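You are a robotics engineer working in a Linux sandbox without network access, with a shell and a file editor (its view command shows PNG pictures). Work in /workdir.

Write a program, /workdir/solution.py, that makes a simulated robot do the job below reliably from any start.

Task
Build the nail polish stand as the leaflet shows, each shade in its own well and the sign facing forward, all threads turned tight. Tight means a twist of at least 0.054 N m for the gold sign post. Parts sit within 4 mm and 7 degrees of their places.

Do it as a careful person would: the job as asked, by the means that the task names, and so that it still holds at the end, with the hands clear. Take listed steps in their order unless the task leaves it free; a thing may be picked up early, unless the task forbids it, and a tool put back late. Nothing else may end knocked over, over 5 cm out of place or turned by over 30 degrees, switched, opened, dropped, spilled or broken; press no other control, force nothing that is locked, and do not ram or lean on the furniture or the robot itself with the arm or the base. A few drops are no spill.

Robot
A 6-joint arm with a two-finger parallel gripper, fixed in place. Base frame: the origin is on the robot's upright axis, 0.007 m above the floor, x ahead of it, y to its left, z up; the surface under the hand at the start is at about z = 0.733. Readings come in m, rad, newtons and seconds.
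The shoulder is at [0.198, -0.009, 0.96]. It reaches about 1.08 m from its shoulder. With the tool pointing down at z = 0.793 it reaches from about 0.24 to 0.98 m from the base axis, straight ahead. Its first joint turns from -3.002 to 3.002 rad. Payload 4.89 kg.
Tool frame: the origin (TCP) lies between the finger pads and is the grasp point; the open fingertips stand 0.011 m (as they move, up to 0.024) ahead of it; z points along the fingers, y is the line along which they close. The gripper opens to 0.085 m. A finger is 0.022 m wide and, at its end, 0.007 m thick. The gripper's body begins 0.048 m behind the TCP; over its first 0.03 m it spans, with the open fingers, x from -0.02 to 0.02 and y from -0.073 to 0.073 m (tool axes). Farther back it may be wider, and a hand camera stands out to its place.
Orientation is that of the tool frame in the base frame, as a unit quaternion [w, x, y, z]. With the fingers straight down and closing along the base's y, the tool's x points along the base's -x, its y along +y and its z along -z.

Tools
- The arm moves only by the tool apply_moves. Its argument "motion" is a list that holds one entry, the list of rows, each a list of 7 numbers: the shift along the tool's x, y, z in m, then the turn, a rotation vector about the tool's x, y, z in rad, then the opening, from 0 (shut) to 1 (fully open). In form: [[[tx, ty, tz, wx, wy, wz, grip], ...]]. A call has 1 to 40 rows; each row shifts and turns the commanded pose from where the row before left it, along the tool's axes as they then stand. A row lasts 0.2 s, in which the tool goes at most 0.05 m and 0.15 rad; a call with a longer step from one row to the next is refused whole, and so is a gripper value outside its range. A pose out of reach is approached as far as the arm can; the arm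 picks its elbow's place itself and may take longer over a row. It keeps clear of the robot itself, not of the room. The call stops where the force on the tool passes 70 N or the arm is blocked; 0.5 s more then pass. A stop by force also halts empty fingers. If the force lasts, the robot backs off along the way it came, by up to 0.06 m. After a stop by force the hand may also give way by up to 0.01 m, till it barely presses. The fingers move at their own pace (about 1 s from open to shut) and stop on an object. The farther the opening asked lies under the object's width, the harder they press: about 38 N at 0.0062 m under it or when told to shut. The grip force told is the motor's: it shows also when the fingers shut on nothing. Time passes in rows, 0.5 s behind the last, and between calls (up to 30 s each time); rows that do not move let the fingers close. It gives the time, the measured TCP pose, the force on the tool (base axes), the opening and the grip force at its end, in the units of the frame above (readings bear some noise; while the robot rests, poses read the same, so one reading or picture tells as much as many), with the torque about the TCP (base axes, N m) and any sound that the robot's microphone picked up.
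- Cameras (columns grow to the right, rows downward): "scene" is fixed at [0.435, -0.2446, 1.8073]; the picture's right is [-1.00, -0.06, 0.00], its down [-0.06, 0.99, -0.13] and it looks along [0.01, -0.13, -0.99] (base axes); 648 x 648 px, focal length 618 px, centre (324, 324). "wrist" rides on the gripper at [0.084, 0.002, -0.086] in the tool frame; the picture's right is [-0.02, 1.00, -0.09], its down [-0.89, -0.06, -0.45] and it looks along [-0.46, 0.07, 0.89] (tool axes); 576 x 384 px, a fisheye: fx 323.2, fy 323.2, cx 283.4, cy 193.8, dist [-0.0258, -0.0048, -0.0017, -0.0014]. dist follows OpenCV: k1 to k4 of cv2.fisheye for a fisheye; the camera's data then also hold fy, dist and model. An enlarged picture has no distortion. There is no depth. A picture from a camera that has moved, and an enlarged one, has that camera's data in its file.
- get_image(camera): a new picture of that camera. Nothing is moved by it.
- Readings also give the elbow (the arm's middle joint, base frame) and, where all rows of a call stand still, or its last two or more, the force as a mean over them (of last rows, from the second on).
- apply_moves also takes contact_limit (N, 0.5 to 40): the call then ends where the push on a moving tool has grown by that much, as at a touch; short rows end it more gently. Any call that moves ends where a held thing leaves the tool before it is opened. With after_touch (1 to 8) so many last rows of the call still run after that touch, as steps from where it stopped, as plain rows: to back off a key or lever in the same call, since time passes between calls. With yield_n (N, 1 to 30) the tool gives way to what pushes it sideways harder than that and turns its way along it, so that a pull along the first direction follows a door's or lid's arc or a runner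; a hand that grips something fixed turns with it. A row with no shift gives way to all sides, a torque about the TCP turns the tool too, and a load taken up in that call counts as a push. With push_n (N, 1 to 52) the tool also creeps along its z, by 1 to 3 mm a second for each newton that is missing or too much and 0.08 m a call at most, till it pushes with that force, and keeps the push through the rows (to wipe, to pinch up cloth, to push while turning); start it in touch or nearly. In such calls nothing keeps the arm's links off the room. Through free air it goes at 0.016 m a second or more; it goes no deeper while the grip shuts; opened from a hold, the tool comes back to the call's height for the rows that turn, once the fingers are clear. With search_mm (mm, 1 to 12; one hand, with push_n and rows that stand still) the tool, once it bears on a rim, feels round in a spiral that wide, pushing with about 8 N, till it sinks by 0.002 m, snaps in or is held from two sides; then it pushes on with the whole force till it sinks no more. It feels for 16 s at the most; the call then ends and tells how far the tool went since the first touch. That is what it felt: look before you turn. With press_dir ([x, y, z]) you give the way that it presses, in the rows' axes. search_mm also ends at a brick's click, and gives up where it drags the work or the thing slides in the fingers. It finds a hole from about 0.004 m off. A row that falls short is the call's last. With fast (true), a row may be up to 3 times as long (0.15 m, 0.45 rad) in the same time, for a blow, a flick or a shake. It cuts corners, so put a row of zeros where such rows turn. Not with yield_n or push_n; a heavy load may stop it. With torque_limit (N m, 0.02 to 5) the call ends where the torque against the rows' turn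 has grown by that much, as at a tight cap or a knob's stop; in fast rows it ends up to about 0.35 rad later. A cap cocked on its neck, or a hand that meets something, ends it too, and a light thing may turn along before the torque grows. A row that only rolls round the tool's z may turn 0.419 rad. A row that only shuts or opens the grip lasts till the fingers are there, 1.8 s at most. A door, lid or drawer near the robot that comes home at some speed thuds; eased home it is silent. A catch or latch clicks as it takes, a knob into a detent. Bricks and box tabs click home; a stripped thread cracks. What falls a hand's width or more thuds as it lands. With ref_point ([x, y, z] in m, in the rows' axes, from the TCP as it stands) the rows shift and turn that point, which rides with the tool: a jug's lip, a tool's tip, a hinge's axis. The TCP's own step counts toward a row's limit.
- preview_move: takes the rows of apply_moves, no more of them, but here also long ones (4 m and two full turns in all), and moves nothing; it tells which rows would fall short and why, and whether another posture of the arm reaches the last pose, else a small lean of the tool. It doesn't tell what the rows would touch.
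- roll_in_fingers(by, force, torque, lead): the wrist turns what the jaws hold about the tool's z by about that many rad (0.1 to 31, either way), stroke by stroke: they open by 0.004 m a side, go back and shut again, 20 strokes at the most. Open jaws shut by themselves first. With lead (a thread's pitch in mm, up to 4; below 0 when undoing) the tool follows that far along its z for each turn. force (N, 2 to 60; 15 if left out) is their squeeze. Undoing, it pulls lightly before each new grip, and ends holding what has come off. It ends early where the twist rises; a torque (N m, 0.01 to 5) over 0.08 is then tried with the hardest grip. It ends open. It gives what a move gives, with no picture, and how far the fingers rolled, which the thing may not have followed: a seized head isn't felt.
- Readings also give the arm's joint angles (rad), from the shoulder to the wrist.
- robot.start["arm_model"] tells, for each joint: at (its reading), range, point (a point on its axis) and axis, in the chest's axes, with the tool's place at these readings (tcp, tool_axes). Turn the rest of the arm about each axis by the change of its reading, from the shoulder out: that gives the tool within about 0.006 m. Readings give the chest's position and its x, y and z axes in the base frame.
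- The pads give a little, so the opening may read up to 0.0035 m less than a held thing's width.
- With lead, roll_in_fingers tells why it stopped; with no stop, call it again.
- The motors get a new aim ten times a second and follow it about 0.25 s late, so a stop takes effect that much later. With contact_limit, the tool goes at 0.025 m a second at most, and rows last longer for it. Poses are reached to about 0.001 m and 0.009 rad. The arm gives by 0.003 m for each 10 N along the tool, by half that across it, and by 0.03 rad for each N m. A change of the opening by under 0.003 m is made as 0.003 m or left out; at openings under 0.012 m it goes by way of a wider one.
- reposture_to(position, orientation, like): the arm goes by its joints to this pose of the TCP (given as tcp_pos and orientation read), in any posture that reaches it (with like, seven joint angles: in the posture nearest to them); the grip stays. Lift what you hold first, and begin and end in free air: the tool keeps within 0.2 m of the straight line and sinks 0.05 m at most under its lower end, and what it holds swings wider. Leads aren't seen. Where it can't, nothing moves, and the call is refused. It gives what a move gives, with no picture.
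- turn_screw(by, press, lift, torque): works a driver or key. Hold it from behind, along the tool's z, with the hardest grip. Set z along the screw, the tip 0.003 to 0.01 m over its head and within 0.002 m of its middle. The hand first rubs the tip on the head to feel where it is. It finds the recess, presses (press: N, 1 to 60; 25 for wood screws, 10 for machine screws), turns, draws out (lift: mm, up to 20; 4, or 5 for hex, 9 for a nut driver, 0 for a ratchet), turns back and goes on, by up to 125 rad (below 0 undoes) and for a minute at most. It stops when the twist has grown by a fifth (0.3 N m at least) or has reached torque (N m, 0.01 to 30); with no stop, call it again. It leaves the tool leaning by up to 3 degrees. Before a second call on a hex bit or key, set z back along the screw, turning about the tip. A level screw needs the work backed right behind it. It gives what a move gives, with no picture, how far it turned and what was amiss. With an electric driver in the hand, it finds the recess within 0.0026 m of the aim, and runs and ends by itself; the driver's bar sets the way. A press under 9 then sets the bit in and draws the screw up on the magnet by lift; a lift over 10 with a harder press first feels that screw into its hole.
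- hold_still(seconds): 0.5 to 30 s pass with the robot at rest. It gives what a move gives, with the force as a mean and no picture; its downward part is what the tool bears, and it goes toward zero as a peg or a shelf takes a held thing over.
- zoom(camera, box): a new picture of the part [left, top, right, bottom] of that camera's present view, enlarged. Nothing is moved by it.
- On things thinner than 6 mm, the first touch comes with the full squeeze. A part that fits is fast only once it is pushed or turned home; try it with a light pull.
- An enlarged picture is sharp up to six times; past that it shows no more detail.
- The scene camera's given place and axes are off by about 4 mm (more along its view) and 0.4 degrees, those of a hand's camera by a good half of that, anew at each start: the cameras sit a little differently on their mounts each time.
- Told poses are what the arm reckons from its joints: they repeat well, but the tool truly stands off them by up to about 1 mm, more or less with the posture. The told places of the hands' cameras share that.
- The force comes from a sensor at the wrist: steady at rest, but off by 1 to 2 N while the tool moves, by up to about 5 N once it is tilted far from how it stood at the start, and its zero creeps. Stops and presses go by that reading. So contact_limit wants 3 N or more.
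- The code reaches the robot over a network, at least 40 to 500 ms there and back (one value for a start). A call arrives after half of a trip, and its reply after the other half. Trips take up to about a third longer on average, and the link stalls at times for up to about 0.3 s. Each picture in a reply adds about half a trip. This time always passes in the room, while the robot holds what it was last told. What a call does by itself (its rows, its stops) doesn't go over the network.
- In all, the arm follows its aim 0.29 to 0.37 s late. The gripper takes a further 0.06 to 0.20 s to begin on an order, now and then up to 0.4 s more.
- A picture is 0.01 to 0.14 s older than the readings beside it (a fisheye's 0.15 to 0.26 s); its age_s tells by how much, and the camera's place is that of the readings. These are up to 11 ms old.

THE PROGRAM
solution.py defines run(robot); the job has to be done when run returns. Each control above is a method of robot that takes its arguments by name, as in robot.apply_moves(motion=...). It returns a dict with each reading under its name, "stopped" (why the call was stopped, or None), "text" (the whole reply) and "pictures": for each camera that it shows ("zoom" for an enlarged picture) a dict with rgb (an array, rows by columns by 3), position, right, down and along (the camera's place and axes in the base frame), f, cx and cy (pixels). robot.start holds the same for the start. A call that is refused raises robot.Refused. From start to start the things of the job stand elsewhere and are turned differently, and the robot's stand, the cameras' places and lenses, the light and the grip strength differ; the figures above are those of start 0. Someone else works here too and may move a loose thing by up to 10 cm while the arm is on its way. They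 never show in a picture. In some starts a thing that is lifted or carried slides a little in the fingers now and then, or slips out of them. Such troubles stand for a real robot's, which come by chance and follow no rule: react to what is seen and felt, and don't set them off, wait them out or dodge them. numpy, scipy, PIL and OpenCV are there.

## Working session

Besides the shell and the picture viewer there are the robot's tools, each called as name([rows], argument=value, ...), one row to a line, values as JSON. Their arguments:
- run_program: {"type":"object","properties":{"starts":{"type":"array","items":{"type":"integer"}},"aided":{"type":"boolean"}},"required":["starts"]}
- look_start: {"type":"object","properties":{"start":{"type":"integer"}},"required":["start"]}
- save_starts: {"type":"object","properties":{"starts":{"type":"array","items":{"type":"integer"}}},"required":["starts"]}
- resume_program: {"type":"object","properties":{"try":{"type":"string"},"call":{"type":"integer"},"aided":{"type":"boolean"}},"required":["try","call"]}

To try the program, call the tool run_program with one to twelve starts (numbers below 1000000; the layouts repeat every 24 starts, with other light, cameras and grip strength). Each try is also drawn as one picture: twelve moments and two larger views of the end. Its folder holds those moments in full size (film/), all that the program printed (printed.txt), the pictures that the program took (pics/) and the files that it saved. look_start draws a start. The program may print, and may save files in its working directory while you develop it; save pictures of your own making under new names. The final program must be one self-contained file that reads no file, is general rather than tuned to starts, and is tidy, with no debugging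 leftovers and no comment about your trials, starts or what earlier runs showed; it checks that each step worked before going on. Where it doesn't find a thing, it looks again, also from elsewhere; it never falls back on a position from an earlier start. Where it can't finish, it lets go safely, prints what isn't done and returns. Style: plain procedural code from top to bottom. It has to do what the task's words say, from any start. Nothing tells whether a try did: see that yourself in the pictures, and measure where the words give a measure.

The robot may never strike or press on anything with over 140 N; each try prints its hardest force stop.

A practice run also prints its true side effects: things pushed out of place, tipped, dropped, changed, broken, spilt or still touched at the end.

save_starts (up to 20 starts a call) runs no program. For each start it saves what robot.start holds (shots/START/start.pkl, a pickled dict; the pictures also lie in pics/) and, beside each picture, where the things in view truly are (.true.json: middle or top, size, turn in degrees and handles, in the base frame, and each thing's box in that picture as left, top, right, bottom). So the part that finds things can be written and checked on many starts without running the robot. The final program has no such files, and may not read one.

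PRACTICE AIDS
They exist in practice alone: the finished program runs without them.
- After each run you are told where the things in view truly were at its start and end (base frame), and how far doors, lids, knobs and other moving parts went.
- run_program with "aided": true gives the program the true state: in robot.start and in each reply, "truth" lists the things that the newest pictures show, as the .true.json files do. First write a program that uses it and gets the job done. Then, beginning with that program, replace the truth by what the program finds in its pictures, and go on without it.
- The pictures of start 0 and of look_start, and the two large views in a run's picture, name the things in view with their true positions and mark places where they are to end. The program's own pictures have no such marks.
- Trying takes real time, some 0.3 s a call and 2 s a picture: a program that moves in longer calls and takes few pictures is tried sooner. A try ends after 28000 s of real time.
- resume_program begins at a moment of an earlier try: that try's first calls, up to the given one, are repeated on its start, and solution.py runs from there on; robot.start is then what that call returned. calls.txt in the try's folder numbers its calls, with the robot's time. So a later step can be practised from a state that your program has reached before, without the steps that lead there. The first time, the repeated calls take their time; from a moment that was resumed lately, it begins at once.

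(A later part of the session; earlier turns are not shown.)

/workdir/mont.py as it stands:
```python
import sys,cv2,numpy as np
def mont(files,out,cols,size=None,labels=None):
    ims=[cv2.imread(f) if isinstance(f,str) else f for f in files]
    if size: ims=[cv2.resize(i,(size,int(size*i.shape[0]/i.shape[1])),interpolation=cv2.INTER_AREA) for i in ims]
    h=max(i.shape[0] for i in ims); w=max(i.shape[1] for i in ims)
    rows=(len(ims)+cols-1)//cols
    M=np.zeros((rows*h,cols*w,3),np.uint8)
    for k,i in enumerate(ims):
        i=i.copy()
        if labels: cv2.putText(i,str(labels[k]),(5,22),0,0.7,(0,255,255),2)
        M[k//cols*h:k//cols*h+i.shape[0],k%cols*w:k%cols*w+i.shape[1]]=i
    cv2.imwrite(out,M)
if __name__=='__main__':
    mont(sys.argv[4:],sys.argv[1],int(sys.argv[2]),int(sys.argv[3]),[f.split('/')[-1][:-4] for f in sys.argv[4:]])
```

View /workdir/tmp/a.png

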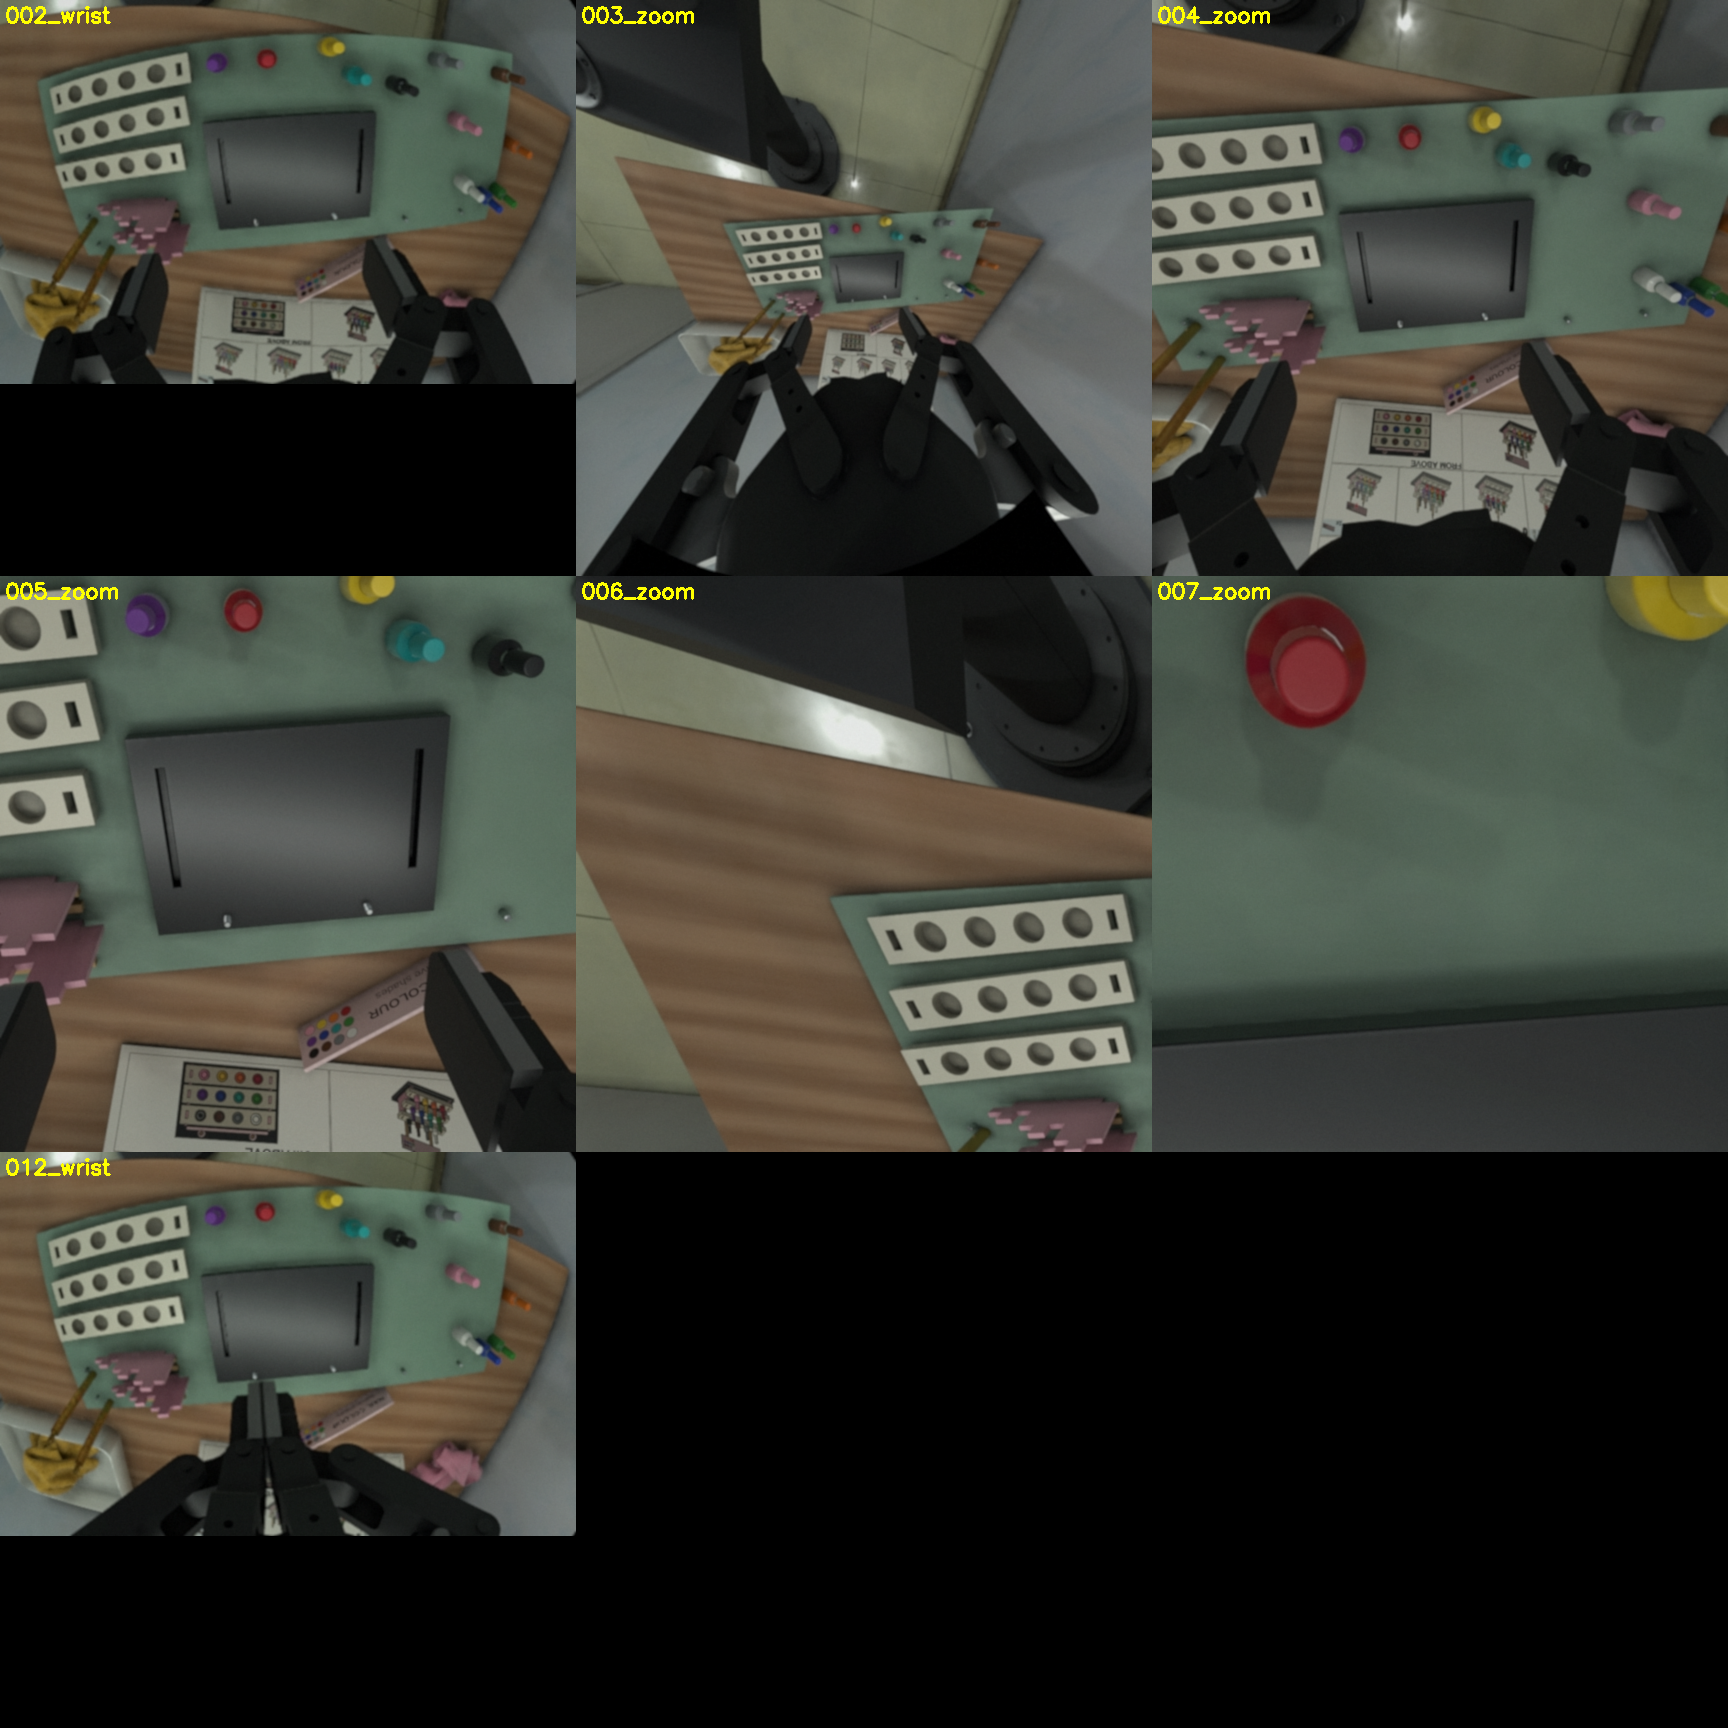

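```bash
cd /workdir; cat > dev.py <<'E'
import numpy as np, time, os, sys, pickle, cv2, json, glob
from scipy.spatial.transform import Rotation as Rot
np.set_printoptions(suppress=True,linewidth=200,precision=4)
def Rq(q): return Rot.from_quat([q[1],q[2],q[3],q[0]]).as_matrix()
def down(yaw,pitch=0): return Rot.from_euler('z',yaw).as_matrix()@np.diag([-1.,1,-1])@Rot.from_euler('y',pitch).as_matrix()
S={}
def rows(robot,rw,**k):
    r=robot.apply_moves(motion=[[[float(x) for x in q] for q in rw]],**k);S['r']=r;return r
def go(robot,p,R,g=1,still=2,**k):
    p0=np.array(S['r']['tcp_pos']);R0=Rq(S['r']['orientation'])
    w=Rot.from_matrix(R0.T@R).as_rotvec();d=np.array(p)-p0
    n=int(max(1,np.ceil(np.linalg.norm(d)/.045),np.ceil(np.linalg.norm(w)/.14)))
    rw=[[*((R0@Rot.from_rotvec(w*i/n).as_matrix()).T@d/n),*(w/n),g] for i in range(n)]+[[0]*6+[g]]*still
    return rows(robot,rw,**k)
def err(tag,p,R):
    r=S['r'];print(tag,r['time_s'],np.round((np.array(r['tcp_pos'])-p)*1000,2),np.round(Rot.from_matrix(Rq(r['orientation'])@R.T).as_rotvec()*1000,0),r['joint angles'],r['stopped'])
E
cat > solution.py <<'E'
import sys; sys.path.insert(0,'/workdir')
from dev import *
def run(robot):
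    S['r']=robot.start
    p=np.array([.4,-.35,1.08]);R=down(-1.3)
    go(robot,p,R,still=0);err('go',p,R)
    for i in range(3):
        S['r']=robot.hold_still(seconds=.5);err('hold',p,R)
    for i in range(4):
        rows(robot,[[0,0,0,0,0,0,1]]*2);err('zero',p,R)
    for d in [[.3,0,0]]*5+[[-.3,0,0]]*5+[[0,.3,0]]*5+[[0,-.3,0]]*5+[[0,0,-1]]*5+[[0,0,-10]]*3+[[0,0,10]]*2+[[0,0,-10]]*2:
        d=np.array(d)/1000;p=p+d
        rows(robot,[[*(R.T@d),0,0,0,1]]+[[0,0,0,0,0,0,1]]*2);err(str(d*1000),p,R)
    for i in range(4):
        go(robot,p,R);err('go',p,R)
    for i in range(6):
        p=np.array([.4,-.35,1.08])+np.random.uniform(-.05,.05,3);R=down(np.random.uniform(-2,0))
        go(robot,p,R);err('far',p,R)
        p[2]-=.02
        rows(robot,[[0,0,.004,0,0,0,1]]*5+[[0,0,0,0,0,0,1]]*2);err('  dn',p,R)
    print(' '*2000)
E
```

```text
(no output)
```

run_program(starts=[0,1])

```text
start 0: the program ran to its end; ended at 89 s after 56 calls; force stops 0; side effects: none; picture: runs/006_start0/film.png
truly, at the start (base frame, m): pink stepped side middle [0.247, -0.529, 0.796], turned -75.0 degrees; pink stepped side middle [0.273, -0.571, 0.796], turned -70.0 degrees; cream bottle rail middle [0.199, -0.35, 0.754], turned 19.0 degrees; cream bottle rail middle [0.207, -0.41, 0.754], turned 20.0 degrees; cream bottle rail middle [0.211, -0.472, 0.754], turned -161.0 degrees; red nail polish middle [0.396, -0.285, 0.781], turned -175.0 degrees; orange nail polish middle [0.844, -0.289, 0.769], turned 8.0 degrees; yellow nail polish middle [0.467, -0.251, 0.781], turned 84.0 degrees; pink nail polish middle [0.693, -0.288, 0.781], turned -172.0 degrees; green nail polish middle [0.847, -0.378, 0.781], turned -120.0 degrees; teal nail polish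 middle [0.508, -0.277, 0.781], turned 3.0 degrees; blue nail polish middle [0.814, -0.394, 0.781], turned 96.0 degrees; purple nail polish middle [0.338, -0.302, 0.781], turned -162.0 degrees; white nail polish middle [0.755, -0.383, 0.781], turned 161.0 degrees; grey nail polish middle [0.626, -0.214, 0.781], turned 138.0 degrees; brown nail polish middle [0.749, -0.187, 0.781], turned -100.0 degrees
truly, at the end (base frame, m): pink stepped side middle [0.247, -0.529, 0.796], turned -75.0 degrees; pink stepped side middle [0.273, -0.571, 0.796], turned -70.0 degrees; cream bottle rail middle [0.199, -0.35, 0.754], turned 19.0 degrees; cream bottle rail middle [0.207, -0.41, 0.754], turned 20.0 degrees; cream bottle rail middle [0.211, -0.472, 0.754], turned -161.0 degrees; red nail polish middle [0.396, -0.285, 0.781], turned -175.0 degrees; orange nail polish middle [0.844, -0.289, 0.769], turned 8.0 degrees; yellow nail polish middle [0.467, -0.251, 0.781], turned 84.0 degrees; pink nail polish middle [0.693, -0.288, 0.781], turned -172.0 degrees; green nail polish middle [0.847, -0.378, 0.781], turned -120.0 degrees; teal nail polish middle [0.508, -0.277, 0.781], turned 3.0 degrees; blue nail polish middle [0.814, -0.394, 0.781], turned 96.0 degrees; purple nail polish middle [0.338, -0.302, 0.781], turned -162.0 degrees; white nail polish middle [0.755, -0.383, 0.781], turned 161.0 degrees; grey nail polish middle [0.626, -0.214, 0.781], turned 138.0 degrees; brown nail polish middle [0.749, -0.187, 0.781], turned -100.0 degrees
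36] None
  dn 78.2 [-0.4  -0.25  0.44] [ 4. -6.  3.] [-1.077, -0.094, 0.0, 1.881, 1.787, 1.564, -0.237] None
far 80.3 [0.4  0.06 0.29] [ 2.  2. -1.] [-1.18, -0.026, 0.0, 1.887, 1.857, 1.571, -1.023] None
  dn 82.6 [ 0.5   0.16 -0.31] [ 2.  2. -1.] [-1.18, -0.01, 0.0, 1.927, 1.913, 1.571, -1.021] None
far 86.3 [-0.69  0.48  0.45] [-1.  2.  0.] [-1.035, -0.096, 0.0, 1.873, 1.778, 1.571, 0.855] None
  dn 88.5 [-0.99  0.58  0.55] [-1.  2.  0.] [-1.035, -0.084, 0.0, 1.915, 1.833, 1.573, 0.853] None

start 1: the program ran to its end; ended at 101 s after 56 calls; force stops 0; side effects: none; picture: runs/006_start1/film.png
truly, at the start (base frame, m): pink stepped side middle [0.217, -0.574, 0.811], turned -97.0 degrees; pink stepped side middle [0.215, -0.607, 0.811], turned -106.0 degrees; cream bottle rail middle [0.212, -0.363, 0.771], turned 4.0 degrees; cream bottle rail middle [0.196, -0.44, 0.771], turned 177.0 degrees; cream bottle rail middle [0.167, -0.505, 0.771], turned -14.0 degrees; red nail polish middle [0.76, -0.525, 0.797], turned 54.0 degrees; orange nail polish middle [0.863, -0.62, 0.761], turned -99.0 degrees; yellow nail polish middle [0.488, -0.358, 0.784], turned -159.0 degrees; pink nail polish middle [0.711, -0.59, 0.797], turned 113.0 degrees; green nail polish middle [0.357, -0.395, 0.797], turned 10.0 degrees; teal nail polish middle [0.799, -0.469, 0.797], turned -169.0 degrees; blue nail polish middle [0.453, -0.45, 0.797], turned 5.0 degrees; purple nail polish middle [0.526, -0.407, 0.797], turned 80.0 degrees; white nail polish middle [0.374, -0.371, 0.797], turned -119.0 degrees; grey nail polish middle [0.576, -0.423, 0.797], turned 65.0 degrees; brown nail polish middle [0.671, -0.416, 0.797], turned -119.0 degrees
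truly, at the end (base frame, m): pink stepped side middle [0.217, -0.574, 0.811], turned -97.0 degrees; pink stepped side middle [0.215, -0.607, 0.811], turned -106.0 degrees; cream bottle rail middle [0.212, -0.363, 0.771], turned 4.0 degrees; cream bottle rail middle [0.196, -0.44, 0.771], turned 177.0 degrees; cream bottle rail middle [0.167, -0.505, 0.771], turned -14.0 degrees; orange nail polish middle [0.863, -0.62, 0.761], turned -99.0 degrees; yellow nail polish middle [0.488, -0.358, 0.784], turned -159.0 degrees; pink nail polish middle [0.711, -0.59, 0.797], turned 113.0 degrees; green nail polish middle [0.357, -0.395, 0.797], turned 10.0 degrees; teal nail polish middle [0.799, -0.469, 0.797], turned -169.0 degrees; blue nail polish middle [0.453, -0.45, 0.797], turned 5.0 degrees; purple nail polish middle [0.526, -0.407, 0.797], turned 80.0 degrees; white nail polish middle [0.374, -0.371, 0.797], turned -119.0 degrees; grey nail polish middle [0.576, -0.423, 0.797], turned 65.0 degrees; brown nail polish middle [0.671, -0.416, 0.797], turned -119.0 degrees; black nail polish middle [0.673, -0.384, 0.784], turned -109.0 degrees
0.173] None
  dn 91.7 [ 0.21  0.11 -0.65] [0. 0. 0.] [-1.196, -0.033, 0.0, 1.89, 1.857, 1.571, 0.173] None
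far 94.1 [-0.51 -0.12  0.09] [ 5. -4. -2.] [-1.119, -0.084, 0.0, 1.813, 1.728, 1.566, -0.339] None
  dn 96.5 [-0.31 -0.32 -0.21] [ 5. -4. -2.] [-1.119, -0.073, 0.0, 1.857, 1.78, 1.566, -0.339] None
far 98.2 [ 0.3  -0.29  0.3 ] [-3.  4.  5.] [-1.093, 0.07, 0.0, 1.747, 1.817, 1.576, -0.124] None
  dn 100.6 [0.1  0.21 0.3 ] [-3.  4.  5.] [-1.094, 0.082, 0.0, 1.787, 1.871, 1.576, -0.124] None
```

```bash
cd /workdir; d=$(ls -d runs/* | tail -2|head -1); cat $d/printed.txt | cut -c1-150
```

```text
go 2.8 [-0.3  0.7 -0.6] [-2.  7. -3.] [-1.075, -0.04, 0.0, 1.773, 1.731, 1.578, 0.229] None
hold 3.8 [-0.5  0.5 -0.5] [-1.  6. -1.] [-1.077, -0.042, 0.0, 1.773, 1.731, 1.574, 0.225] None
hold 4.9 [-0.5  0.5 -0.6] [-1.  6. -1.] [-1.077, -0.042, 0.0, 1.773, 1.731, 1.574, 0.225] None
hold 5.9 [-0.5  0.5 -0.5] [-1.  6. -1.] [-1.077, -0.042, 0.0, 1.773, 1.731, 1.574, 0.225] None
zero 7.1 [-0.5  0.5 -0.6] [-1.  6. -1.] [-1.077, -0.042, 0.0, 1.773, 1.731, 1.574, 0.225] None
zero 8.2 [-0.5  0.5 -0.5] [-1.  6. -1.] [-1.077, -0.042, 0.0, 1.773, 1.731, 1.574, 0.225] None
zero 9.4 [-0.5  0.5 -0.5] [-1.  6. -1.] [-1.077, -0.042, 0.0, 1.773, 1.731, 1.574, 0.225] None
zero 10.6 [-0.5  0.5 -0.6] [-1.  6. -1.] [-1.077, -0.042, 0.0, 1.773, 1.731, 1.574, 0.225] None
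[0.3 0.  0. ] 11.9 [-0.8  0.5 -0.5] [-1.  6. -1.] [-1.077, -0.042, 0.0, 1.773, 1.731, 1.574, 0.225] None
[0.3 0.  0. ] 13.3 [-0.   0.4 -0.7] [-1.  6. -1.] [-1.073, -0.04, 0.0, 1.772, 1.731, 1.574, 0.227] None
[0.3 0.  0. ] 14.7 [-0.3  0.4 -0.7] [-1.  6. -1.] [-1.073, -0.04, 0.0, 1.772, 1.731, 1.574, 0.227] None
[0.3 0.  0. ] 16.1 [-0.6  0.4 -0.7] [-1.  6. -1.] [-1.073, -0.04, 0.0, 1.772, 1.731, 1.574, 0.227] None
[0.3 0.  0. ] 17.4 [-0.1  0.6 -0.4] [-1.  6.  0.] [-1.072, -0.038, 0.0, 1.772, 1.731, 1.574, 0.229] None
[-0.3  0.   0. ] 18.8 [ 0.2  0.6 -0.3] [-1.  6. -1.] [-1.072, -0.038, 0.0, 1.772, 1.731, 1.574, 0.229] None
[-0.3  0.   0. ] 20.1 [-0.3  0.5 -0.4] [-1.  6. -1.] [-1.075, -0.04, 0.0, 1.772, 1.731, 1.574, 0.227] None
[-0.3  0.   0. ] 21.5 [-0.   0.5 -0.5] [-1.  6. -1.] [-1.075, -0.04, 0.0, 1.772, 1.731, 1.574, 0.227] None
[-0.3  0.   0. ] 22.9 [ 0.3  0.5 -0.5] [-1.  6. -1.] [-1.075, -0.04, 0.0, 1.772, 1.731, 1.574, 0.227] None
[-0.3  0.   0. ] 24.2 [-0.3  0.4 -0.6] [-1.  6. -1.] [-1.077, -0.042, 0.0, 1.773, 1.731, 1.574, 0.225] None
[0.  0.3 0. ] 25.6 [-0.3  0.1 -0.7] [-1.  6. -1.] [-1.077, -0.042, 0.0, 1.773, 1.731, 1.574, 0.225] None
[0.  0.3 0. ] 27.0 [-0.3 -0.2 -0.6] [-1.  6. -1.] [-1.077, -0.042, 0.0, 1.773, 1.731, 1.574, 0.225] None
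[0.  0.3 0. ] 28.3 [-0.3 -0.5 -0.6] [-1.  6. -1.] [-1.077, -0.042, 0.0, 1.773, 1.731, 1.574, 0.225] None
[0.  0.3 0. ] 29.7 [-0.3  0.3 -0.6] [-1.  6. -1.] [-1.075, -0.044, 0.0, 1.775, 1.731, 1.574, 0.225] None
[0.  0.3 0. ] 31.1 [-0.3 -0.  -0.6] [-1.  6. -1.] [-1.075, -0.044, 0.0, 1.775, 1.731, 1.574, 0.225] None
[ 0.  -0.3  0. ] 32.4 [-0.3  0.3 -0.6] [-1.  6. -1.] [-1.075, -0.044, 0.0, 1.775, 1.731, 1.574, 0.225] None
[ 0.  -0.3  0. ] 33.8 [-0.3  0.6 -0.6] [-1.  6. -1.] [-1.075, -0.044, 0.0, 1.775, 1.731, 1.574, 0.225] None
[ 0.  -0.3  0. ] 35.1 [-0.5 -0.  -0.8] [-1.  6. -1.] [-1.077, -0.042, 0.0, 1.773, 1.731, 1.574, 0.225] None
[ 0.  -0.3  0. ] 36.5 [-0.5  0.3 -0.7] [-1.  6. -1.] [-1.077, -0.042, 0.0, 1.773, 1.731, 1.574, 0.225] None
[ 0.  -0.3  0. ] 37.9 [-0.5  0.6 -0.7] [-1.  6. -1.] [-1.077, -0.042, 0.0, 1.773, 1.731, 1.574, 0.225] None
[ 0.  0. -1.] 39.2 [-0.3  0.3 -0.6] [-1.  6. -1.] [-1.077, -0.042, 0.0, 1.777, 1.733, 1.574, 0.225] None
[ 0.  0. -1.] 40.6 [-0.6  0.4 -0.6] [-1.  6. -1.] [-1.077, -0.04, 0.0, 1.778, 1.737, 1.574, 0.225] None
[ 0.  0. -1.] 42.0 [-0.4  0.6 -0.6] [-1.  6. -1.] [-1.077, -0.04, 0.0, 1.78, 1.738, 1.574, 0.225] None
[ 0.  0. -1.] 43.3 [-0.5  0.5 -0.5] [-1.  6. -1.] [-1.077, -0.04, 0.0, 1.782, 1.742, 1.574, 0.225] None
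[ 0.  0. -1.] 44.7 [-0.5  0.4 -0.7] [-1.  6. -1.] [-1.077, -0.04, 0.0, 1.785, 1.744, 1.574, 0.225] None
[  0.   0. -10.] 46.0 [-0.4  0.4 -0.4] [-1.  6. -1.] [-1.077, -0.035, 0.0, 1.806, 1.77, 1.574, 0.225] None
[  0.   0. -10.] 47.4 [-0.8  0.2 -0.8] [-1.  6. -1.] [-1.077, -0.03, 0.0, 1.827, 1.798, 1.574, 0.225] None
[  0.   0. -10.] 48.8 [-0.5  0.3 -0.9] [-1.  6. -1.] [-1.077, -0.024, 0.0, 1.848, 1.822, 1.574, 0.225] None
[ 0.  0. 10.] 50.1 [-0.6  0.3 -0.2] [-1.  6. -1.] [-1.077, -0.03, 0.0, 1.827, 1.796, 1.574, 0.225] None
[ 0.  0. 10.] 51.5 [-0.3  0.5 -0.6] [-1.  6. -1.] [-1.077, -0.035, 0.0, 1.806, 1.77, 1.574, 0.225] None
[  0.   0. -10.] 52.8 [-0.3  0.1 -0.7] [-1.  6. -1.] [-1.077, -0.03, 0.0, 1.827, 1.796, 1.574, 0.225] None
[  0.   0. -10.] 54.2 [-0.5  0.1 -0.8] [-1.  6. -1.] [-1.077, -0.024, 0.0, 1.848, 1.824, 1.574, 0.225] None
go 55.6 [ 0.2  0.2 -0. ] [-1. -4. -3.] [-1.079, -0.026, 0.0, 1.85, 1.826, 1.567, 0.222] None
go 56.9 [ 0.2  0.2 -0. ] [-1. -4. -3.] [-1.079, -0.026, 0.0, 1.85, 1.826, 1.567, 0.222] None
go 58.3 [ 0.3  0.2 -0.1] [-2.  4.  7.] [-1.075, -0.023, 0.0, 1.845, 1.82, 1.574, 0.218] None
go 59.7 [ 0.  -0.5 -0.1] [-1. -4. -3.] [-1.08, -0.026, 0.0, 1.85, 1.826, 1.567, 0.22] None
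far 61.8 [-0.04 -0.38  0.55] [ 1. -2.  6.] [-1.086, -0.063, 0.0, 1.773, 1.709, 1.571, 0.771] None
  dn 64.0 [-0.04 -0.08  0.45] [ 1. -2.  6.] [-1.086, -0.054, 0.0, 1.819, 1.761, 1.571, 0.771] None
far 66.1 [-0.01  0.31  0.5 ] [ 2.  3. -2.] [-1.131, -0.119, 0.0, 1.95, 1.827, 1.574, 0.161] None
  dn 68.3 [0.09 0.01 0.5 ] [ 2.  3. -2.] [-1.131, -0.103, 0.0, 1.99, 1.881, 1.574, 0.161] None
far 71.5 [-0.35 -0.08 -0.48] [-2.  8. -4.] [-1.07, 0.054, 0.0, 1.55, 1.604, 1.578, -1.047] None
  dn 73.6 [-0.15  0.02 -0.38] [-2.  8. -4.] [-1.07, 0.058, 0.0, 1.599, 1.655, 1.578, -1.047] None
far 76.0 [-0.5  -0.15  0.14] [ 4. -6.  3.] [-1.077, -0.105, 0.0, 1.84, 1.735, 1.564, -0.236] None
  dn 78.2 [-0.4  -0.25  0.44] [ 4. -6.  3.] [-1.077, -0.094, 0.0, 1.881, 1.787, 1.564, -0.237] None
far 80.3 [0.4  0.06 0.29] [ 2.  2. -1.] [-1.18, -0.026, 0.0, 1.887, 1.857, 1.571, -1.023] None
  dn 82.6 [ 0.5   0.16 -0.31] [ 2.  2. -1.] [-1.18, -0.01, 0.0, 1.927, 1.913, 1.571, -1.021] None
far 86.3 [-0.69  0.48  0.45] [-1.  2.  0.] [-1.035, -0.096, 0.0, 1.873, 1.778, 1.571, 0.855] None
  dn 88.5 [-0.99  0.58  0.55] [-1.  2.  0.] [-1.035, -0.084, 0.0, 1.915, 1.833, 1.573, 0.853] None
                                                                                                                                                      
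```

save_starts(starts=[24,25,41,47,48,49])

```text
shots/24: start.pkl, pics/000_scene.true.json, pics/000_wrist.true.json
shots/25: start.pkl, pics/000_scene.true.json, pics/000_wrist.true.json
shots/41: start.pkl, pics/000_scene.true.json, pics/000_wrist.true.json
shots/47: start.pkl, pics/000_scene.true.json, pics/000_wrist.true.json
shots/48: start.pkl, pics/000_scene.true.json, pics/000_wrist.true.json
shots/49: start.pkl, pics/000_scene.true.json, pics/000_wrist.true.json
```

```bash
cd /workdir; cat >> dev.py <<'E'
def truth(i):
    s={}
    for cam in ('scene','wrist'):
        for t in json.load(open(f'/workdir/shots/{i}/pics/000_{cam}.true.json'))['things']:
            s[(t['name'],tuple(t['centre']))]=t
    return list(s.values())
E
python3 -c "
from dev import *
from mont import mont
for i in list(range(24))+[24,48,25,49,41,47]:
    T=truth(i)
    B=np.array([t['centre'] for t in T if 'polish' in t['name']])
    D=np.linalg.norm(B[:,None,:2]-B[None,:,:2],axis=2)+np.eye(len(B))
    A=np.array([t['centre'] for t in T]);r=np.hypot(A[:,0]-.06,A[:,1])
    sd=[t for t in T if 'side' in t['name']]
    print(i,'side',sd[0]['centre'],[t['yaw'] for t in sd],'minD',D.min().round(3),'r',r.min().round(2),r.max().round(2),'z',sorted({t['foot_top_z'][0] for t in T}),[(t['name'].split()[0],t['tilt']) for t in T if t['tilt']])
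mont([f'shots/{i}/pics/000_scene.png' for i in (0,24,48,17,41,23,47,25)],'tmp/a.png',4,400,(0,24,48,17,41,23,47,25))
"
```

```text
0 side [0.247, -0.529, 0.796] [-75.0, -70.0] minD 0.037 r 0.38 0.87 z [0.733, 0.746] []
1 side [0.217, -0.574, 0.811] [-97.0, -106.0] minD 0.029 r 0.39 1.01 z [0.747, 0.75, 0.762] [('orange', 90)]
2 side [0.244, -0.535, 0.794] [-91.0, -91.0] minD 0.039 r 0.38 0.93 z [0.732, 0.744] []
3 side [0.177, -0.513, 0.8] [-92.0, -92.0] minD 0.043 r 0.33 0.88 z [0.748] []
4 side [0.081, -0.527, 0.811] [-97.0, -106.0] minD 0.037 r 0.32 0.81 z [0.76] []
5 side [0.256, -0.543, 0.796] [-86.0, -86.0] minD 0.041 r 0.36 0.91 z [0.734, 0.746] []
6 side [0.183, -0.548, 0.808] [-89.0, -89.0] minD 0.039 r 0.37 0.86 z [0.745, 0.758] []
7 side [0.162, -0.65, 0.8] [-95.0, -84.0] minD 0.038 r 0.44 0.97 z [0.749] []
8 side [0.102, -0.637, 0.806] [-97.0, -97.0] minD 0.039 r 0.43 0.86 z [0.744, 0.757] []
9 side [0.489, -0.308, 0.797] [-46.0, -46.0] minD 0.045 r 0.32 0.82 z [0.746] []
10 side [0.158, -0.676, 0.796] [-88.0, -83.0] minD 0.043 r 0.47 0.93 z [0.745] []
11 side [0.285, -0.569, 0.811] [-91.0, -96.0] minD 0.042 r 0.41 0.96 z [0.76] []
12 side [0.348, -0.58, 0.805] [-85.0, -85.0] minD 0.052 r 0.44 1.02 z [0.754] []
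13 side [0.135, -0.569, 0.805] [-95.0, -95.0] minD 0.052 r 0.38 0.91 z [0.744, 0.756] []
14 side [0.286, -0.512, 0.81] [-90.0, -90.0] minD 0.04 r 0.37 0.88 z [0.759] []
15 side [0.52, 0.126, 0.802] [-4.0, -4.0] minD 0.049 r 0.28 0.83 z [0.741, 0.753] [('cream', 5)]
16 side [0.297, -0.572, 0.814] [-91.0, -91.0] minD 0.048 r 0.41 1.0 z [0.762] []
17 side [0.233, -0.691, 0.807] [-85.0, -85.0] minD 0.039 r 0.47 0.97 z [0.756] []
18 side [0.086, -0.631, 0.809] [-97.0, -96.0] minD 0.053 r 0.46 0.89 z [0.747, 0.759] []
19 side [0.155, -0.641, 0.795] [-91.0, -85.0] minD 0.04 r 0.44 0.87 z [0.745] []
20 side [0.156, -0.524, 0.8] [-87.0, -87.0] minD 0.037 r 0.33 0.85 z [0.75] []
21 side [0.299, -0.537, 0.807] [-87.0, -85.0] minD 0.041 r 0.37 0.92 z [0.756] []
22 side [0.314, -0.513, 0.795] [-90.0, -87.0] minD 0.062 r 0.38 0.99 z [0.732, 0.744] []
23 side [0.208, -0.518, 0.793] [-93.0, -93.0] minD 0.047 r 0.34 0.92 z [0.731, 0.744] []
24 side [0.247, -0.529, 0.796] [-75.0, -70.0] minD 0.037 r 0.38 0.87 z [0.733, 0.746] []
48 side [0.247, -0.529, 0.796] [-75.0, -70.0] minD 0.037 r 0.38 0.87 z [0.733, 0.746] []
25 side [0.217, -0.574, 0.811] [-97.0, -106.0] minD 0.029 r 0.39 1.02 z [0.747, 0.75, 0.762] [('orange', 90)]
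49 side [0.217, -0.574, 0.811] [-97.0, -106.0] minD 0.029 r 0.39 1.02 z [0.745, 0.75, 0.762] [('orange', 90)]
41 side [0.233, -0.691, 0.807] [-85.0, -85.0] minD 0.039 r 0.47 0.97 z [0.756] []
47 side [0.208, -0.518, 0.793] [-93.0, -93.0] minD 0.047 r 0.34 0.92 z [0.731, 0.744] []
```

View /workdir/tmp/a.png

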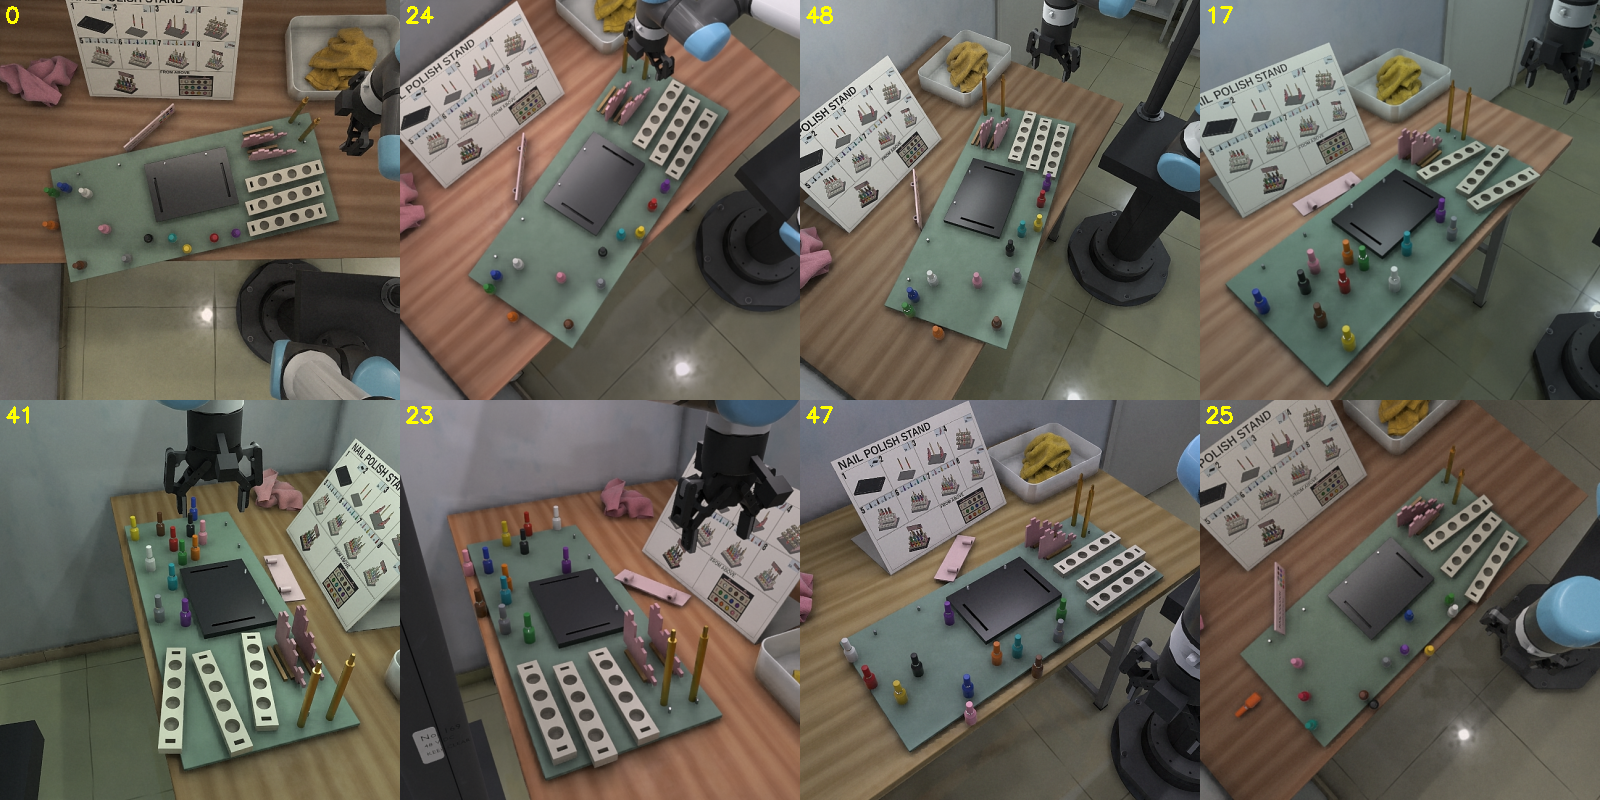

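```bash
cd /workdir
python3 -c "
from dev import *
p=pickle.load(open('shots/0/start.pkl','rb'))['pictures']['scene']
def bp(p,u,v,z):
    d=np.array(p['along'])+(u-p['cx'])/p['f']*np.array(p['right'])+(v-p['cy'])/p['f']*np.array(p['down']);return p['position']+d*(z-p['position'][2])/d[2]
M=np.array([bp(p,*q,.746) for q in [(82,274),(500,182),(549,357),(114,457)]])
z=json.load(open('runs/004_start0/pics/007_zoom.json'))
B=np.array([bp(z,u,v-648,.759) for u,v in [(32,854),(533,743),(618,1093),(107,1209)]])
o=B.mean(0);X=B[1]-B[0]+B[2]-B[3];X/=np.linalg.norm(X);Y=np.cross([0,0,1],X);A=np.c_[X,Y]
print(o,X);print((M-o)@A,(B-o)@A)
print((np.array([bp(z,u,v-648,.759) for u,v in [(90,937),(104,934),(150,1147),(135,1150),(501,844),(516,841),(568,1052),(553,1056)]])-o)@A)
print((np.array([bp(z,u,v-648,.769) for u,v in [(160,845),(414,788)]])-o)@A)
print('pins',(np.array([bp(p,u,v,.756) for u,v in [(126,282),(192,267),(486,200),(494,229)]])-o)@A)
z=json.load(open('runs/004_start0/pics/005_zoom.json'))
print('strips',(np.array([bp(z,u,v,.756) for u,v in [(53,324),(249,280),(251,293),(55,337),(258,311),(282,401),(84,445),(94,478)]])-o)@A)
z=json.load(open('runs/004_start0/pics/008_zoom.json'))
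B=np.array([bp(z,u-648,v-648,.763) for u,v in [(678,1005),(1203,853),(1234,944),(705,1099)]])
o=B.mean(0);X=B[1]-B[0]+B[2]-B[3];X/=np.linalg.norm(X);Y=np.cross([0,0,1],X);A=np.c_[X,Y]
print((B-o)@A,(np.array([bp(z,u-648,v-648,.763) for u,v in [(710,1023),(728,1018),(740,1060),(722,1065),(801,1019),(905,989),(768,1019),(834,1019)]])-o)@A)
"
```

```text
[ 0.4709 -0.431   0.759 ] [-0.9598 -0.2806  0.    ]
[[-0.3796  0.1321]
 [ 0.3782  0.1317]
 [ 0.379  -0.1902]
 [-0.3807 -0.1901]] [[-0.117   0.0829]
 [ 0.1172  0.0828]
 [ 0.1171 -0.0828]
 [-0.1172 -0.0829]]
[[-0.0992  0.0395]
 [-0.0927  0.0394]
 [-0.0927 -0.06  ]
 [-0.0996 -0.0598]
 [ 0.0921  0.04  ]
 [ 0.099   0.0399]
 [ 0.0995 -0.0598]
 [ 0.0925 -0.06  ]]
[[-0.059   0.0716]
 [ 0.0586  0.0718]]
pins [[-0.3043  0.0982]
 [-0.1876  0.0989]
 [ 0.3418  0.1022]
 [ 0.3419  0.0481]]
strips [[0.1754 0.1121]
 [0.2633 0.1124]
 [0.2627 0.1065]
 [0.1749 0.1062]
 [0.2637 0.098 ]
 [0.2638 0.0566]
 [0.1757 0.0567]
 [0.1764 0.0415]]
[[-0.109   0.0193]
 [ 0.1094  0.0191]
 [ 0.1094 -0.0191]
 [-0.1098 -0.0193]] [[-0.099   0.0089]
 [-0.0916  0.0088]
 [-0.092  -0.0084]
 [-0.0994 -0.0083]
 [-0.0641  0.0004]
 [-0.0211  0.0003]
 [-0.0766  0.004 ]
 [-0.0516 -0.0033]]
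```

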